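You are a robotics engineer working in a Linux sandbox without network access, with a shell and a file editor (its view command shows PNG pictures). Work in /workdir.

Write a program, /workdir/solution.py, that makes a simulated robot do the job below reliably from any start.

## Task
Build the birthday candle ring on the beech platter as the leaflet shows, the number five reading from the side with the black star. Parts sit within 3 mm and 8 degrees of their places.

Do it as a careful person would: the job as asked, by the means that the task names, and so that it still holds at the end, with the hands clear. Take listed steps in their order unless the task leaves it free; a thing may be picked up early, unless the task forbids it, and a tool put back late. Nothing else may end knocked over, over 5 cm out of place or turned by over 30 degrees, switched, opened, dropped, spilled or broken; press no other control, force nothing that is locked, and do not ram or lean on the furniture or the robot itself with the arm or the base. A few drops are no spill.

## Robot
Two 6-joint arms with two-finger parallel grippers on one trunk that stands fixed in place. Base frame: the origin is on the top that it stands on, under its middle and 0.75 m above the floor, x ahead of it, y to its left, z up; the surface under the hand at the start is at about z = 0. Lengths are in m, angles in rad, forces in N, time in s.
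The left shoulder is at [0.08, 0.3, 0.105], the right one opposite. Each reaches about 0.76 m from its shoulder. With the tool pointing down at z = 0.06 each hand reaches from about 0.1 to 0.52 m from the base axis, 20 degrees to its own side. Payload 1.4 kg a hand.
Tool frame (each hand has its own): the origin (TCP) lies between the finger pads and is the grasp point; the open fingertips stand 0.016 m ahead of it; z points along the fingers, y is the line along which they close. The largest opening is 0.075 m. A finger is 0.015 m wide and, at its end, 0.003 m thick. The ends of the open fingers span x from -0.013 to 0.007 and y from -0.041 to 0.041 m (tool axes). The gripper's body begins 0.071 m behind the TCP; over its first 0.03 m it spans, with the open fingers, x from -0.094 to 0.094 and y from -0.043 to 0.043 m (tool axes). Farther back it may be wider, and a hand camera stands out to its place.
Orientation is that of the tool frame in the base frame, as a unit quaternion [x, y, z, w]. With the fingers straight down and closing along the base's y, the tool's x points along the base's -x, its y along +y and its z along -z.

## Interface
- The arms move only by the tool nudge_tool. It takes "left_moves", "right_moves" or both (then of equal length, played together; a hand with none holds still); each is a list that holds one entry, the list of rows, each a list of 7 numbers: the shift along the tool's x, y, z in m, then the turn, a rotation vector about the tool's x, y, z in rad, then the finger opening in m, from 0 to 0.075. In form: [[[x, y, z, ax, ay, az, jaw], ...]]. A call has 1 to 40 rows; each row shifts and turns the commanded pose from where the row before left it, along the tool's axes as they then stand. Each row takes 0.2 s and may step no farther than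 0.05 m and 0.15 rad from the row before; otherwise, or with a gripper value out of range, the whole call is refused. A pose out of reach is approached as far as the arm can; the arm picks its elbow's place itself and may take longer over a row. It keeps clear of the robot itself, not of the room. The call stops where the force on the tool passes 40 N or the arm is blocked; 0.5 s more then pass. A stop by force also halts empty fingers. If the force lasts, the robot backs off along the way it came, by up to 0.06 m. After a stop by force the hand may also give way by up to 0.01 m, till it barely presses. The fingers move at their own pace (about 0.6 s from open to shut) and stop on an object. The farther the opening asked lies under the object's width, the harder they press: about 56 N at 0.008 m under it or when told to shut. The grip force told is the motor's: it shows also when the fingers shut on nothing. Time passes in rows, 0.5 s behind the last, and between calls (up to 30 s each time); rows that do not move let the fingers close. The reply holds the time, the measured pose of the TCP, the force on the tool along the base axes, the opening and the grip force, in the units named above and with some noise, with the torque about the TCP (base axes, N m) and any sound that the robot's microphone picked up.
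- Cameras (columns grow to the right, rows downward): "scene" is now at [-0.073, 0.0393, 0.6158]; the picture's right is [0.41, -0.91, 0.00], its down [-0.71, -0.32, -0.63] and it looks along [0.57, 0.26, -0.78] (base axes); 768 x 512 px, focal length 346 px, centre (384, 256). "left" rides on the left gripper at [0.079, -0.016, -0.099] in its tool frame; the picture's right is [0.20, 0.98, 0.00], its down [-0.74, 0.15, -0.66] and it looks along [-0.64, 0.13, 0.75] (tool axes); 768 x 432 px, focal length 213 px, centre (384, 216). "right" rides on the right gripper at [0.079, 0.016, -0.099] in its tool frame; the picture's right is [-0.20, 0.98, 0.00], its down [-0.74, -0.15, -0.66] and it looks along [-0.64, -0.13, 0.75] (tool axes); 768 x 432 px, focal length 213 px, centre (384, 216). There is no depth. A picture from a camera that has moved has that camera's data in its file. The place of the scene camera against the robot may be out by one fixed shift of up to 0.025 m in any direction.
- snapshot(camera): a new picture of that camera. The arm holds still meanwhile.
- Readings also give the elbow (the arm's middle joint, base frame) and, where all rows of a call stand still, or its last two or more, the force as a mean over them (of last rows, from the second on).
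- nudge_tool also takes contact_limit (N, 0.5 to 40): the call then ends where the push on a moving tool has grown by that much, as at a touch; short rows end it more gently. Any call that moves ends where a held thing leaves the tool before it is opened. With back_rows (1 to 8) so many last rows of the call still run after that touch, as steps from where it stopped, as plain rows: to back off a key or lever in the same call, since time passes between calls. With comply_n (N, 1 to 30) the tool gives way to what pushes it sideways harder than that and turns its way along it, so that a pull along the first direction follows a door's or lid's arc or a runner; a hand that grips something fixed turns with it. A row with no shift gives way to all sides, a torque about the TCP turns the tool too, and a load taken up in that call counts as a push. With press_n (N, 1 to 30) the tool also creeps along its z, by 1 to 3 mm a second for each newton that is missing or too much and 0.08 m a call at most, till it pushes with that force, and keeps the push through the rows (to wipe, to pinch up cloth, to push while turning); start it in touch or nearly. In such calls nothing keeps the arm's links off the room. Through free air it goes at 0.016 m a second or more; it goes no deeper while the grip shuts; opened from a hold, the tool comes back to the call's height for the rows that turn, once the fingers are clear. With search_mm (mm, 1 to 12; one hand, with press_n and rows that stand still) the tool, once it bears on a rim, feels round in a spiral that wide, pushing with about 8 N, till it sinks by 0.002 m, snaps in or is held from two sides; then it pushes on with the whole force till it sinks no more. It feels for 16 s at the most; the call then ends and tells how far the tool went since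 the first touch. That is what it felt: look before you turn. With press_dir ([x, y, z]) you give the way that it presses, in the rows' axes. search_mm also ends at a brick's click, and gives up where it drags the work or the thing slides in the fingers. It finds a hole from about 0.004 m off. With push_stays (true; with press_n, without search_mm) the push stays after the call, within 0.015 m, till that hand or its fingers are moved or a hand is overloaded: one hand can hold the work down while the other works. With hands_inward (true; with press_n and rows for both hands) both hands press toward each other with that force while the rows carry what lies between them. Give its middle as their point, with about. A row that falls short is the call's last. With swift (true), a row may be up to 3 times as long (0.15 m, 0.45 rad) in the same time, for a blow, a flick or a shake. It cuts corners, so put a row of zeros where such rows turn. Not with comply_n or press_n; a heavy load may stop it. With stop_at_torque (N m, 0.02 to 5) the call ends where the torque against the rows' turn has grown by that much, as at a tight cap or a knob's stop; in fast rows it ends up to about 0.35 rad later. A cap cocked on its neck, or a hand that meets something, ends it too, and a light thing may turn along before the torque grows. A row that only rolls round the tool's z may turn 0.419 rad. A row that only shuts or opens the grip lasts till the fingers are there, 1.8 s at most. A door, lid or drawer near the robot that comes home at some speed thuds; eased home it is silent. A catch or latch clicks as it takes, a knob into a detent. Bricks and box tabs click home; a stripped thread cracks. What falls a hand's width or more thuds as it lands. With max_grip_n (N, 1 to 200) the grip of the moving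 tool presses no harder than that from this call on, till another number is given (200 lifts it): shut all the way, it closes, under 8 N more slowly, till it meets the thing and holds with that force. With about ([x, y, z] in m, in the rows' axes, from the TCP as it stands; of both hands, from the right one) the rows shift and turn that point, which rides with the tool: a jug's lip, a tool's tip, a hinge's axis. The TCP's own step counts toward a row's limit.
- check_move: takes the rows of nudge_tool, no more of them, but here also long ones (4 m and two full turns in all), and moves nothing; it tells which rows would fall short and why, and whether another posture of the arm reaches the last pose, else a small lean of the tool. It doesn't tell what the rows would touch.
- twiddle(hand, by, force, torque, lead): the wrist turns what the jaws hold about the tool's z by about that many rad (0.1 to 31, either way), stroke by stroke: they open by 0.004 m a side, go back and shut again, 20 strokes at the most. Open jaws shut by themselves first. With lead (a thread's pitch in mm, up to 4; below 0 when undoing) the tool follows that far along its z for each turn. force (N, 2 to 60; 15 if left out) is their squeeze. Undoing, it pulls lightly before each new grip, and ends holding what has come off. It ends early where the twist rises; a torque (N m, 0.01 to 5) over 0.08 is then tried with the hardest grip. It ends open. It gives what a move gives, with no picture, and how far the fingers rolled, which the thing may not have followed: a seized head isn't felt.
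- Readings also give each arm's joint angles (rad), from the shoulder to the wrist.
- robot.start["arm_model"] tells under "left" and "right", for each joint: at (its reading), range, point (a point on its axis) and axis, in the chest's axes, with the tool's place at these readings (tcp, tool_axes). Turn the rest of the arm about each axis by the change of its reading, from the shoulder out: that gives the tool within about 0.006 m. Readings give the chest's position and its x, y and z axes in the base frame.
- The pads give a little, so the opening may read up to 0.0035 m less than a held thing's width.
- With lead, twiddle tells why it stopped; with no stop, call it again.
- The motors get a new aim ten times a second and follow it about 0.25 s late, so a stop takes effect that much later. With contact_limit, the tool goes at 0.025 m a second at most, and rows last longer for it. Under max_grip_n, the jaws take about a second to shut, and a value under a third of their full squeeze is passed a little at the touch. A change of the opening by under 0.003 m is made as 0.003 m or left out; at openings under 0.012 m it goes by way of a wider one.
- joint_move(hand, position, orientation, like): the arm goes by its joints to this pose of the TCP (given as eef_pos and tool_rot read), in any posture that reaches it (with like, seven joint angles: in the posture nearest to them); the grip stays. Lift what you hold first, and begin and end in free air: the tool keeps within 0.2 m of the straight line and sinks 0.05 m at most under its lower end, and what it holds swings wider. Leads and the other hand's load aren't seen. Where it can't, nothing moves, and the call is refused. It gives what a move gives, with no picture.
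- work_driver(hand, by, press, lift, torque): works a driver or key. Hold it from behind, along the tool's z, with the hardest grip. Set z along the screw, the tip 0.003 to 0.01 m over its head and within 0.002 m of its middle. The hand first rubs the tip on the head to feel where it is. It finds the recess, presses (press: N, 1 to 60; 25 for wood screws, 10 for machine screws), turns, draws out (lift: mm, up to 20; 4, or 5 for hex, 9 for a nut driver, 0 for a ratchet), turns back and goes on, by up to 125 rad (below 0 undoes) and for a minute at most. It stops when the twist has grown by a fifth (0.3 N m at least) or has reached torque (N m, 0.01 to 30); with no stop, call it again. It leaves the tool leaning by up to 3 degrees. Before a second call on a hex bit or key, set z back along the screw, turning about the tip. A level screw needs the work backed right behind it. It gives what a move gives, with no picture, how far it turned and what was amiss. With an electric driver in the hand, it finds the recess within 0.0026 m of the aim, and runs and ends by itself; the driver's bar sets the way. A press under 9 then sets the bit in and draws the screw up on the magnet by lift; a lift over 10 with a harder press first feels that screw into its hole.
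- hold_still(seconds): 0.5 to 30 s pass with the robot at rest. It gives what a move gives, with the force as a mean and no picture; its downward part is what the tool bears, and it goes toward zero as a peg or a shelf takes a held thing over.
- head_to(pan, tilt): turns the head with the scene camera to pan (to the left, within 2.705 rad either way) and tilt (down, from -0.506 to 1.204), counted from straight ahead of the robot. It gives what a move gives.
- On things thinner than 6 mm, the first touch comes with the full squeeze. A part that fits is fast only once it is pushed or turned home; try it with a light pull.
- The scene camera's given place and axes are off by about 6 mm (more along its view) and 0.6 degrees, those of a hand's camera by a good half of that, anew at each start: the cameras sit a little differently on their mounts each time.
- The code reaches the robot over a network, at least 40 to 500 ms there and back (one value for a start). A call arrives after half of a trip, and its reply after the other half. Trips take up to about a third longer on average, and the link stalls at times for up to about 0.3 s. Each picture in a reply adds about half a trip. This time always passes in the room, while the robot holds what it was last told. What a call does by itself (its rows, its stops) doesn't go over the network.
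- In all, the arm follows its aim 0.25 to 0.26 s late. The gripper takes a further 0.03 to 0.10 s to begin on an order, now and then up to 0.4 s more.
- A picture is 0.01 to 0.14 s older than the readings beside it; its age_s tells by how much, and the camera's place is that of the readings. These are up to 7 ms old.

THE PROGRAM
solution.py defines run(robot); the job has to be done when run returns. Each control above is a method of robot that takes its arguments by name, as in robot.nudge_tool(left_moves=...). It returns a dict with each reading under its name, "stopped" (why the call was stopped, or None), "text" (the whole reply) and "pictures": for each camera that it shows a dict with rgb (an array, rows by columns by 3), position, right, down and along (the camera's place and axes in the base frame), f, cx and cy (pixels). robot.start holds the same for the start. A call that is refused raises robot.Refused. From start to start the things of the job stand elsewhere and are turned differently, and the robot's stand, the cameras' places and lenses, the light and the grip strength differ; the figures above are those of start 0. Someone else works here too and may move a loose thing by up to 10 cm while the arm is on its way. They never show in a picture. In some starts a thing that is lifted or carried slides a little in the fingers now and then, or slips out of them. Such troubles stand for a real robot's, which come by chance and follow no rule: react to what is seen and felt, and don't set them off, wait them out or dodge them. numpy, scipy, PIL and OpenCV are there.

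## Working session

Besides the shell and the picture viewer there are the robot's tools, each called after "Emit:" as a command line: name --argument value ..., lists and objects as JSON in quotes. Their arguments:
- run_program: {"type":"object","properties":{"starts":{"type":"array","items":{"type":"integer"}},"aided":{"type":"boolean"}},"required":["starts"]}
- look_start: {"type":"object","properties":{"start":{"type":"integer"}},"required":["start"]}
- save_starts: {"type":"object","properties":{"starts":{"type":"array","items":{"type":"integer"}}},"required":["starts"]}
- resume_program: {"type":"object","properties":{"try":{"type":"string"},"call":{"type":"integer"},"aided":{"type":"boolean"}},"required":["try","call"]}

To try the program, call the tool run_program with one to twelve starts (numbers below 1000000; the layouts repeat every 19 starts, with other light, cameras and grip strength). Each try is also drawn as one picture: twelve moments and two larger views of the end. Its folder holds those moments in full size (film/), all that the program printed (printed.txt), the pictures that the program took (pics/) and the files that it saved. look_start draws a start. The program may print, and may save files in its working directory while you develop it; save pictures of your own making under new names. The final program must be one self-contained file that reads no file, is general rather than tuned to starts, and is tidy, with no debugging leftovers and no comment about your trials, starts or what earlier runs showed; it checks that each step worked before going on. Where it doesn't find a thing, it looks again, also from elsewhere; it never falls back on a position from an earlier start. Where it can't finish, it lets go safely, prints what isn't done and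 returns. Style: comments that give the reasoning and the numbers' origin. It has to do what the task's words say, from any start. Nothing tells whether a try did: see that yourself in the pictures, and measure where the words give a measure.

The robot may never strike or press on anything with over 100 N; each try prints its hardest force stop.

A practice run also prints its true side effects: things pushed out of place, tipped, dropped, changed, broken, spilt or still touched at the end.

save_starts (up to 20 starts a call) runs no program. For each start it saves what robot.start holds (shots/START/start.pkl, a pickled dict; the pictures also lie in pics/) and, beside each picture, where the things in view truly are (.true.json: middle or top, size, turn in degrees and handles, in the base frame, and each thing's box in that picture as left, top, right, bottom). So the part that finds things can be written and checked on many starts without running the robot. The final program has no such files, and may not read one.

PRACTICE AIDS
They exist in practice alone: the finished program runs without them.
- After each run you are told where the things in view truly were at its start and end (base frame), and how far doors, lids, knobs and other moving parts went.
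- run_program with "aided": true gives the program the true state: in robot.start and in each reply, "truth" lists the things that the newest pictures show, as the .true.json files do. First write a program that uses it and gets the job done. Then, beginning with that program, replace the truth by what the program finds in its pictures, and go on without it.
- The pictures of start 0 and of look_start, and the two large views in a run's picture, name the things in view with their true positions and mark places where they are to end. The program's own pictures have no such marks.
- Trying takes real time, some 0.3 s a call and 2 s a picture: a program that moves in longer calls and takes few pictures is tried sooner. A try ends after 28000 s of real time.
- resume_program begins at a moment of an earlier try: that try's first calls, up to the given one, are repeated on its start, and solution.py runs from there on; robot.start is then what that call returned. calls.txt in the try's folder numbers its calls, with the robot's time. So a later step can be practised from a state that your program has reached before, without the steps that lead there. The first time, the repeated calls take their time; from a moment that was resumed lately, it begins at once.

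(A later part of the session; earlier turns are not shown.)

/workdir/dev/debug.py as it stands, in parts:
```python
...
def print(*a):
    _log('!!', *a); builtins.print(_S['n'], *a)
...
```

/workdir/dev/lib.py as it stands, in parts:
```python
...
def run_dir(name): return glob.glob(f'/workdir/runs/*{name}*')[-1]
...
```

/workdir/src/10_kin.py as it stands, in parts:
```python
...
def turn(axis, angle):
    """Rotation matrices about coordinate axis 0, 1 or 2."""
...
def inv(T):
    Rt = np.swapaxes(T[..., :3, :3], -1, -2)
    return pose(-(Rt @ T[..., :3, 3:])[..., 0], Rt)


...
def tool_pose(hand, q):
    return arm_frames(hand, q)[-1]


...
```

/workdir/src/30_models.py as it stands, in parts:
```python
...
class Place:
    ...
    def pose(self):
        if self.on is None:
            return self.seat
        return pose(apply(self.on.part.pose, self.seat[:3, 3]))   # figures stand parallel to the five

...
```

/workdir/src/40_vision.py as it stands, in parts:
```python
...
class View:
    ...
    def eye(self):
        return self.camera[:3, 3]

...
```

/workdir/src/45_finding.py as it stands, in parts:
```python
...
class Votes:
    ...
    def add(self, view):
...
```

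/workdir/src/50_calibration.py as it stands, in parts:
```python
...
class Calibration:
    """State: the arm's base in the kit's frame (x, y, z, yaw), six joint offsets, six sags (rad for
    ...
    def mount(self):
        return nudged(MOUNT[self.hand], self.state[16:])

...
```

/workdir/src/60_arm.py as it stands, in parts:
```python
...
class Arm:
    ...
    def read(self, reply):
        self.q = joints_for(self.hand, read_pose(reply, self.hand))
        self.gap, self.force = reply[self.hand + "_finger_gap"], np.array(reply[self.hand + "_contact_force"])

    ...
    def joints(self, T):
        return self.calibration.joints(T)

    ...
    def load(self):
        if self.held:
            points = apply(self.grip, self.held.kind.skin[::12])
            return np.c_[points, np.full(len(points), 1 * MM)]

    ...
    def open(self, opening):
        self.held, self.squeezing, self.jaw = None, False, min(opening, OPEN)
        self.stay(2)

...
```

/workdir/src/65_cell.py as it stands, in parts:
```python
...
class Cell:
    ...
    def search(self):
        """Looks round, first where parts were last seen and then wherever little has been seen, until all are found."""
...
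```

View /workdir/v/hy.png

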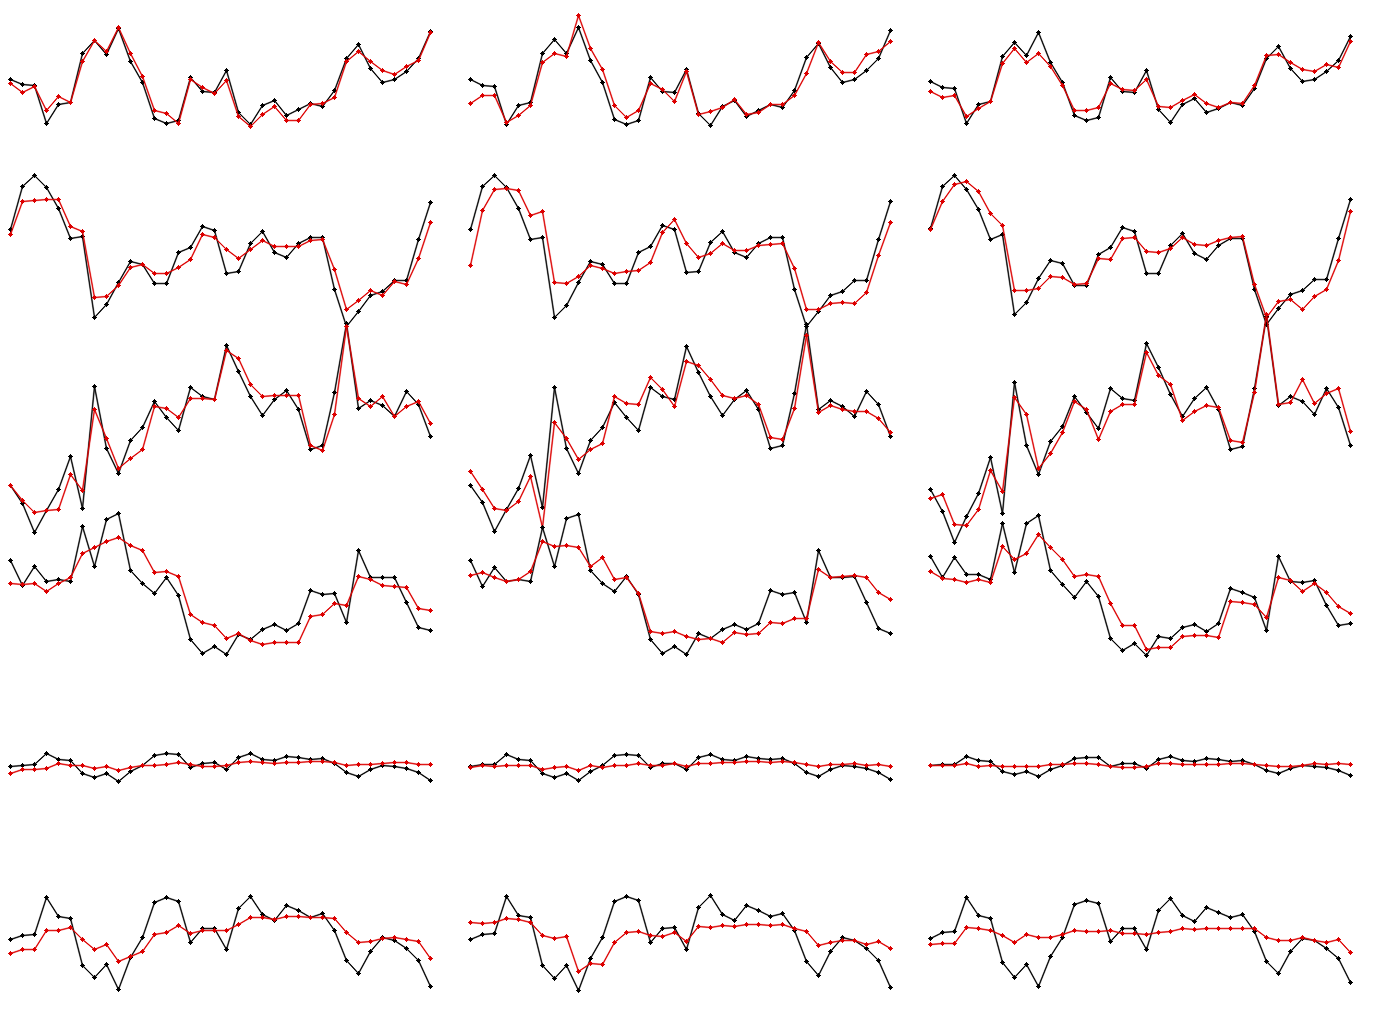

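```bash
cd /workdir; cat > dev/summ.py <<'E'
import sys,re,glob
for name in sys.argv[1:]:
  for d in sorted(glob.glob(f'/workdir/runs/*{name}*')):
    o=[]; 
    for l in open(d+'/log.txt'):
        if l.startswith('PUT'): o.append([l.split()[1][:4]+':',''])
        elif l.startswith('SEARCH'): o.append(['S',''])
        elif l.startswith('!!') and 'built' not in l: o.append(['[!'+l.split(':')[-1].strip()[-28:]+']',''])
        elif 'press_n' in l and o: o[-1][1]+='s' if 'search' in l else {'6':'.','14':'-','27':'+'}.get(re.search(r"press_n': (\d+)",l).group(1),'?')
    print(d.split('/')[-1],' '.join(a+b for a,b in o))
E
python3 dev/summ.py 011; awk '/^PUT cand/{f=1} f' runs/011_start40/log.txt | grep -E "press_n|^PUT|m.*standing|RELEASE|released|m.*carrier" | head -n 60 | cut -c1-150
```

```text
011_start40 S red:.- yell:.-+ [!r doesn't stand as it should] S blue:.- gree:.- five:...s.s.s.s [!the five doesn't go in] rack: rack:. S five:..- cup:.- [!s doesn't stand as it should] S cup: [!the hand met something] rack:.- S cup:..- cup:.- cup:.- cup:.- flow:..- tree:...s- hear:...- cand:.- cand:.- cand:.- cand:.- cand:.-
PUT candle in the cup at 22.5 degrees [77.6 32.  49.1] rim 61.1
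  measure_carrier cup [0.2 0.2 0. ] [-0.  0. -0.] sup 0.76 n 104 at [77.9 32.3 34.9] tilt 0.4
  measure_carrier cup [-0.3  0.3  0. ] [ 0. -0. -0.] sup 0.74 n 94 at [77.6 32.5 34.9] tilt 0.4
  measure_carrier cup [ 0.1 -0.1  0. ] [ 0. -0.  0.] sup 0.80 n 87 at [77.7 32.5 34.9] tilt 0.4
   c595 t972 l rows7 {'press_n': 6} tool[72.4 28.4 90.3] foot[76.5 32.4 49.4] gap10.8 F[ 3.2 -0.2  4.4]  
   c596 t974 l rows5 {'press_n': 14} tool[72.  28.3 89.5] foot[76.2 32.4 48.5] gap10.8 F[ 3.4  0.  14.5]  
RELEASE held-home [-0.9  0.2  0.2] [-0.2 -0.   0. ]
  measure_carrier cup [0.2 0.  0. ] [ 0. -0.  0.] sup 0.70 n 77 at [77.8 32.5 34.9] tilt 0.4
  released candle in the cup at 22.5 degrees [('0.84', '[ 0.2 -0.1  0.3] [-0.  -0.2  0.3]'), ('0.82', '[ 0.  -0.2  0. ] [-0.  -0.   0.1]')]
  measure_standing candle [ 0.  -0.4  0. ] [-0.3  1.3  0. ] sup 0.72 n 9 at [ -67.4 -227.1   11. ] tilt 1.4
PUT candle in the cup at -22.5 degrees [ 77.8 -31.7  49.8] rim 61.8
  measure_carrier cup [-0.   0.2 -0. ] [-0.  0. -0.] sup 0.71 n 103 at [ 77.8 -31.5  35.6] tilt 0.0
  measure_carrier cup [ 0.1 -0.1 -0. ] [-0. -0. -0.] sup 0.64 n 97 at [ 77.9 -31.6  35.6] tilt 0.0
  measure_carrier cup [ 0.  0. -0.] [-0. -0.  0.] sup 0.65 n 88 at [ 77.9 -31.6  35.6] tilt 0.0
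   c621 t1017 l rows7 {'press_n': 6} tool[ 73.3 -28.5  89. ] foot[ 77.8 -32.1  50.1] gap10.8 F[3.2 0.4 7.7]  
   c622 t1018 l rows5 {'press_n': 14} tool[ 72.6 -29.   88.4] foot[ 77.4 -32.5  49.5] gap10.8 F[-0.9  0.1 12.5]  
RELEASE held-home [-0.3 -0.2  0.5] [-0.  -0.3  0.3]
  measure_carrier cup [ 1.  -0.1  0. ] [-0. -0. -0.] sup 0.72 n 85 at [ 78.9 -31.7  35.6] tilt 0.0
  released candle in the cup at -22.5 degrees [('0.88', '[0.  0.  1.3] [ 0.  -0.1  0. ]'), ('0.81', '[ 0.3 -0.2  0. ] [0. 0. 0.]')]
  measure_standing candle [ 1.1  0.1 -0. ] [ 0.  -0.6 -0.1] sup 0.81 n 11 at [ -65.7 -185.6   11. ] tilt 0.5
PUT candle in the cup at 67.5 degrees [33.2 78.  49.2] rim 61.2
  measure_carrier cup [-0.6 -0.3  0. ] [ 0. -0. -0.] sup 0.62 n 91 at [32.7 77.7 35. ] tilt 0.1
  measure_carrier cup [ 0.2 -0.   0. ] [ 0. -0. -0.] sup 0.68 n 93 at [32.9 77.7 35. ] tilt 0.1
   c640 t1050 l rows7 {'press_n': 6} tool[30.2 77.9 90.6] foot[33.3 76.8 49.4] gap10.6 F[-1.4  1.3  1.3]  
   c641 t1052 l rows5 {'press_n': 14} tool[29.9 78.  88.2] foot[33.4 76.9 47.1] gap10.8 F[-3.  -1.2 12.7]  
RELEASE held-home [ 0.2 -0.3 -1.2] [ 0.2 -0.3 -0.1]
  measure_carrier cup [0.1 0.1 0. ] [-0. -0. -0.] sup 0.71 n 85 at [33.  77.8 35. ] tilt 0.1
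  released candle in the cup at 67.5 degrees [('0.75', '[-0.1  0.   0.6] [ 0.3 -0.1  0.3]'), ('0.71', '[ 0.2 -0.3  0. ] [0.1 0.  0.2]')]
  measure_standing candle [ 0.8  0.6 -0. ] [ 0.2 -0.5 -0. ] sup 0.72 n 12 at [ -64.7 -141.7   11. ] tilt 0.5
PUT candle in the cup at -67.5 degrees [ 32.3 -76.2  50. ] rim 62.0
  measure_carrier cup [0.3 0.7 0. ] [-0. -0.  0.] sup 0.60 n 97 at [ 32.6 -75.5  35.8] tilt 0.1
  measure_carrier cup [-0.   0.3  0. ] [-0. -0.  0.] sup 0.59 n 98 at [ 32.5 -75.2  35.8] tilt 0.1
   c666 t1090 l rows7 {'press_n': 6} tool[ 30.1 -76.1  91.4] foot[ 33.2 -74.   51.3] gap10.6 F[ 0.5 -0.5  1.7]  
   c667 t1092 l rows5 {'press_n': 14} tool[ 28.9 -75.9  87.1] foot[ 32.3 -73.8  47. ] gap10.6 F[-1.  -0.5 15. ]  
RELEASE held-home [ 0.3  1.3 -2.3] [ 0.1 -0.2  0.2]
  measure_carrier cup [-0.1  0.1  0. ] [-0. -0. -0.] sup 0.63 n 81 at [ 32.5 -75.2  35.8] tilt 0.1
  released candle in the cup at -67.5 degrees [('0.79', '[ 0.1 -0.  -0.7] [-0.  -0.2  0. ]'), ('0.79', '[-0.3 -0.2 -0. ] [-0. -0.  0.]')]
  measure_standing candle [1.1 0.7 0. ] [ 0.1 -0.2 -0.1] sup 0.86 n 13 at [ -64.8 -273.5   11. ] tilt 0.2
PUT candle in the cup at -157.5 degrees [-76.3 -31.6  49. ] rim 61.0
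  measure_carrier cup [1.  0.7 0. ] [-0.  0. -0.] sup 0.63 n 96 at [-75.3 -30.9  34.8] tilt 0.0
  measure_carrier cup [0.3 0.1 0. ] [ 0. -0. -0.] sup 0.73 n 91 at [-75.1 -30.8  34.8] tilt 0.0
   c689 t1126 l rows7 {'press_n': 6} tool[-78.7 -32.5  87.9] foot[-75.9 -31.1  50.5] gap10.6 F[ 1.4 -0.3  2.3]  
   c690 t1128 l rows5 {'press_n': 14} tool[-78.8 -32.5  83.7] foot[-75.8 -31.   46.4] gap10.6 F[-1.6 -0.5 13.6]  
RELEASE held-home [-0.1  0.1 -0.6] [ 0.2 -0.3 -0.2]
  measure_carrier cup [-0.1 -0.3  0. ] [ 0. -0. -0.] sup 0.77 n 87 at [-75.2 -31.1  34.8] tilt 0.0
  released candle in the cup at -157.5 degrees [('0.77', '[ 0.2 -0.5  0.3] [-0.3 -0.2  0.4]'), ('0.75', '[ 0.2 -0.4  0. ] [-0.1 -0.   0.1]')]
```

```bash
cd /workdir; cat > dev/hy3.py <<'E'
exec(open('/workdir/dev/lib.py').read())
X=[];B=[]
for st in (42,47,50):
    R=pickle.load(open(run_dir(f'012_start{st}')+'/hyst.pkl','rb'))
    cal=Calibration('left',np.eye(4)); cal.state=R[-1]['state']
    for n in range(3):
        i0=[i for i,r in enumerate(R) if r['kind']=='look' and r['tag']==n][0]; C=tool_pose('left',R[i0]['q']); rows=[]; P=[]; bl=[]
        for r,l in zip(R[i0+2::2][:36],R[i0+3::2]):
            for row in r['rows'][0]: C=C@pose(row[:3],Rotation.from_rotvec(row[3:6]).as_matrix())
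            sw=turn(2,r['q'][0]); P.append([C[:3,3]@sw0 if 0 else C[:3,3],tool_pose('left',r['q'])[:3,3],tool_pose('left',l['q'])[:3,3]])
            bl.append((r['q'][0],l['q'][0],cal.joints(l['camera']@inv(cal.mount()))[0]))
        P=np.array(P)@turn(2,R[i0]['q'][0])*1e3; lag=P[:,0]-P[:,2]; lag-=lag.mean(0)
        X.append(np.stack([np.diff(P[:,0],axis=0),lag[:-1],P[1:,1]-P[:-1,2],P[1:,2]-P[1:,1]],1)); B.append(np.array(bl))
X=np.concatenate(X)
for a,nm in enumerate(('radial','tangent','up')):
    A=X[:,:2,a]; co=np.linalg.lstsq(A,X[:,2,a],rcond=None)[0]; print(nm,'gain,lag coef',co,'res',(X[:,2,a]-A@co).std().round(2),'lag sd',X[:,1,a].std().round(2),'creep till look',X[:,3,a].std().round(2))
    for lo,hi in ((0,.4),(.4,.9),(.9,1.6),(1.6,9)):
        k=(abs(X[:,0,a])>lo)&(abs(X[:,0,a])<hi); co=np.linalg.lstsq(A[k],X[k,2,a],rcond=None)[0]; print('   step',lo,hi,k.sum(),co,(X[k,2,a]-A[k]@co).std().round(2))
for b in (0,2,2.5,2.8,3,3.2,3.5,4):
    res=[]
    for bl in B:
        t=bl[0,2]-np.mean(bl[:,2]-bl[:,1]); e=[]
        for m,l,tr in bl:
            t=np.clip(t,m-b*1e-3,m+b*1e-3); t=np.clip(t,l-b*1e-3,l+b*1e-3); e.append(tr-t)
        res.append(np.std(e[4:])*1e3)
    print(b,np.array(res))
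E
python3 dev/hy3.py
```

```text
radial gain,lag coef [0.77 0.5 ] res 0.51 lag sd 0.63 creep till look 0.24
   step 0 0.4 101 [0.28 0.41] 0.39
   step 0.4 0.9 88 [0.56 0.4 ] 0.45
   step 0.9 1.6 79 [0.69 0.33] 0.55
   step 1.6 9 47 [0.83 1.01] 0.61
tangent gain,lag coef [0.86 0.5 ] res 0.37 lag sd 0.41 creep till look 0.21
   step 0 0.4 114 [0.52 0.39] 0.32
   step 0.4 0.9 73 [0.78 0.43] 0.38
   step 0.9 1.6 75 [0.83 0.63] 0.37
   step 1.6 9 53 [0.88 0.53] 0.39
up gain,lag coef [0.7  0.57] res 0.39 lag sd 0.55 creep till look 0.18
   step 0 0.4 122 [0.67 0.61] 0.36
   step 0.4 0.9 67 [0.53 0.59] 0.35
   step 0.9 1.6 72 [0.75 0.52] 0.46
   step 1.6 9 54 [0.7  0.58] 0.4
0 [1.98 2.24 2.22 2.15 2.03 2.12 1.84 2.16 2.04]
2 [0.88 1.36 1.07 0.96 1.03 0.94 0.83 1.11 0.74]
2.5 [0.55 1.13 0.7  0.58 0.74 0.55 0.56 0.81 0.47]
2.8 [0.49 1.02 0.56 0.4  0.56 0.43 0.46 0.63 0.34]
3 [0.53 0.97 0.55 0.29 0.47 0.41 0.44 0.61 0.35]
3.2 [0.63 0.94 0.59 0.34 0.42 0.44 0.47 0.64 0.4 ]
3.5 [0.84 0.94 0.7  0.55 0.51 0.55 0.65 0.76 0.56]
4 [1.2  1.07 0.9  0.99 0.82 0.71 1.03 1.07 0.88]
```

```bash
cd /workdir; cat dev/G.json | head -c 1500; echo; wc -l dev/ba.py dev/geo.py; python3 - <<'E'
import json,glob
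S=set()
for f in glob.glob('/workdir/shots/[0-3]/pics/*true.json'):
    d=json.load(open(f)); d=d if isinstance(d,list) else d.get('things',d)
    for t in d:
        if t['name'] not in S: S.add(t['name']); print({k:v for k,v in t.items() if k!='box'})
E
```

```text
{"pz": 27.498495559477433, "pr": 110.06483376985551, "pc": 0.2592286058970258, "pegR": 83.0987312130744, "pegr": 7.933473185217255, "pegz": 33.85205374775196, "pegc": -0.07422329926662882, "sx": -41.303906144699454, "sr": 12.463672290860076, "sq": 0.42186969801741786, "so_x": 11.467216551785542, "so_y": 21.50309110686959, "si_x": 5.117118668244631, "si_y": 15.192001961917892, "sz": 40.95236206243084, "bz": 11, "bx0": -159.81969998140778, "bx1": 139.21678183788492, "by0": -339.67321339104694, "by1": 339.4656262384476, "cx0": -124.82138130339155, "cx1": -95.27493051175861, "cy0": 85.08781262665188, "cy1": 334.74129070400704, "cz": 21.301648005724637, "ch": 8.170402333273163, "kx0": -78.77069807597105, "kx1": -53.35711560196, "ky0": -331.0073641722441, "ky1": -125.43263047106439, "kz": 26.82144467477519, "fx0": -146.83818925928472, "fx1": -117.43660456951828, "fy0": -332.63533109704696, "fy1": -153.47334853891644, "fz": 20.91940044775574, "qo": 99.9453455813225, "qi": 66.12955154508565, "qh": 7.857739442988641, "qR": 83.2616904211737, "qt": 17.418869124388994, "qa": 44.40509397671549, "qx": 73}
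   48 dev/ba.py
  103 dev/geo.py
  151 total
{'name': 'beech platter', 'centre': [0.3, 0.345, 0.026], 'size': [0.22, 0.22, 0.03], 'yaw': -90.0, 'tilt': 0, 'foot_top_z': [0.011, 0.041]}
{'name': 'red ring quarter', 'centre': [0.313, 0.11, 0.02], 'size': [0.14, 0.053, 0.018], 'yaw': -90.0, 'tilt': 0, 'foot_top_z': [0.011, 0.029]}
{'name': 'yellow ring quarter', 'centre': [0.393, 0.58, 0.02], 'size': [0.14, 0.053, 0.018], 'yaw': -90.0, 'tilt': 0, 'foot_top_z': [0.011, 0.029]}
{'name': 'green ring quarter', 'centre': [0.313, 0.58, 0.02], 'size': [0.14, 0.053, 0.018], 'yaw': -90.0, 'tilt': 0, 'foot_top_z': [0.011, 0.029]}
{'name': 'blue ring quarter', 'centre': [0.393, 0.11, 0.02], 'size': [0.14, 0.053, 0.018], 'yaw': -90.0, 'tilt': 0, 'foot_top_z': [0.011, 0.029]}
{'name': 'candle cup', 'centre': [0.19, 0.663, 0.024], 'size': [0.024, 0.024, 0.026], 'yaw': -90.0, 'tilt': 0, 'foot_top_z': [0.011, 0.037]}
{'name': 'birthday candle', 'centre': [0.234, 0.205, 0.047], 'size': [0.012, 0.012, 0.072], 'yaw': -90.0, 'tilt': 0, 'foot_top_z': [0.011, 0.083]}
{'name': 'heart figure', 'centre': [0.371, 0.209, 0.034], 'size': [0.04, 0.022, 0.047], 'yaw': 175.0, 'tilt': 0, 'foot_top_z': [0.011, 0.058]}
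{'name': 'tree figure', 'centre': [0.187, -0.091, 0.038], 'size': [0.038, 0.022, 0.053], 'yaw': -89.0, 'tilt': 0, 'foot_top_z': [0.011, 0.064]}
{'name': 'flower figure', 'centre': [0.189, -0.164, 0.036], 'size': [0.036, 0.022, 0.05], 'yaw': -89.0, 'tilt': 0, 'foot_top_z': [0.011, 0.061]}
```

```bash
cd /workdir; ls; ls src dev runs; wc -l src/*
```

```text
cache
dev
pics
runs
shots
solution.py
src
start0
v
dev:
G.json
all8.sh
ba.py
ba2.py
build.sh
chk.py
debug.py
ed.py
err.py
fing.py
fric.py
geo.py
grip.py
head0.py
head1.py
hy1.py
hy2.py
hy3.py
hyst_run.py
lay.py
leaf.py
lib.py
mont.py
summ.py
survey_run.py
t1.py
t10.py
t11.py
t2.py
t3.py
t4.py
t5.py
t6.py
t7.py
t8.py
t9.py

runs:
002_start1
003_start7
004_start7
005_start2
005_start9
006_start7
007_start12
007_start2
008_start19
008_start20
009_start21
009_start22
009_start23
009_start24
009_start25
009_start26
009_start27
009_start28
009_start29
010_start30
010_start31
010_start32
010_start33
010_start34
010_start35
010_start36
010_start37
011_start40
012_start42
012_start47
012_start50

src:
10_kin.py
20_shapes.py
30_models.py
40_vision.py
45_finding.py
50_calibration.py
60_arm.py
65_cell.py
70_planning.py
80_handling.py
90_run.py
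  163 src/10_kin.py
  193 src/20_shapes.py
  239 src/30_models.py
  208 src/40_vision.py
  230 src/45_finding.py
   72 src/50_calibration.py
  179 src/60_arm.py
  253 src/65_cell.py
  131 src/70_planning.py
  257 src/80_handling.py
   11 src/90_run.py
 1936 total
```

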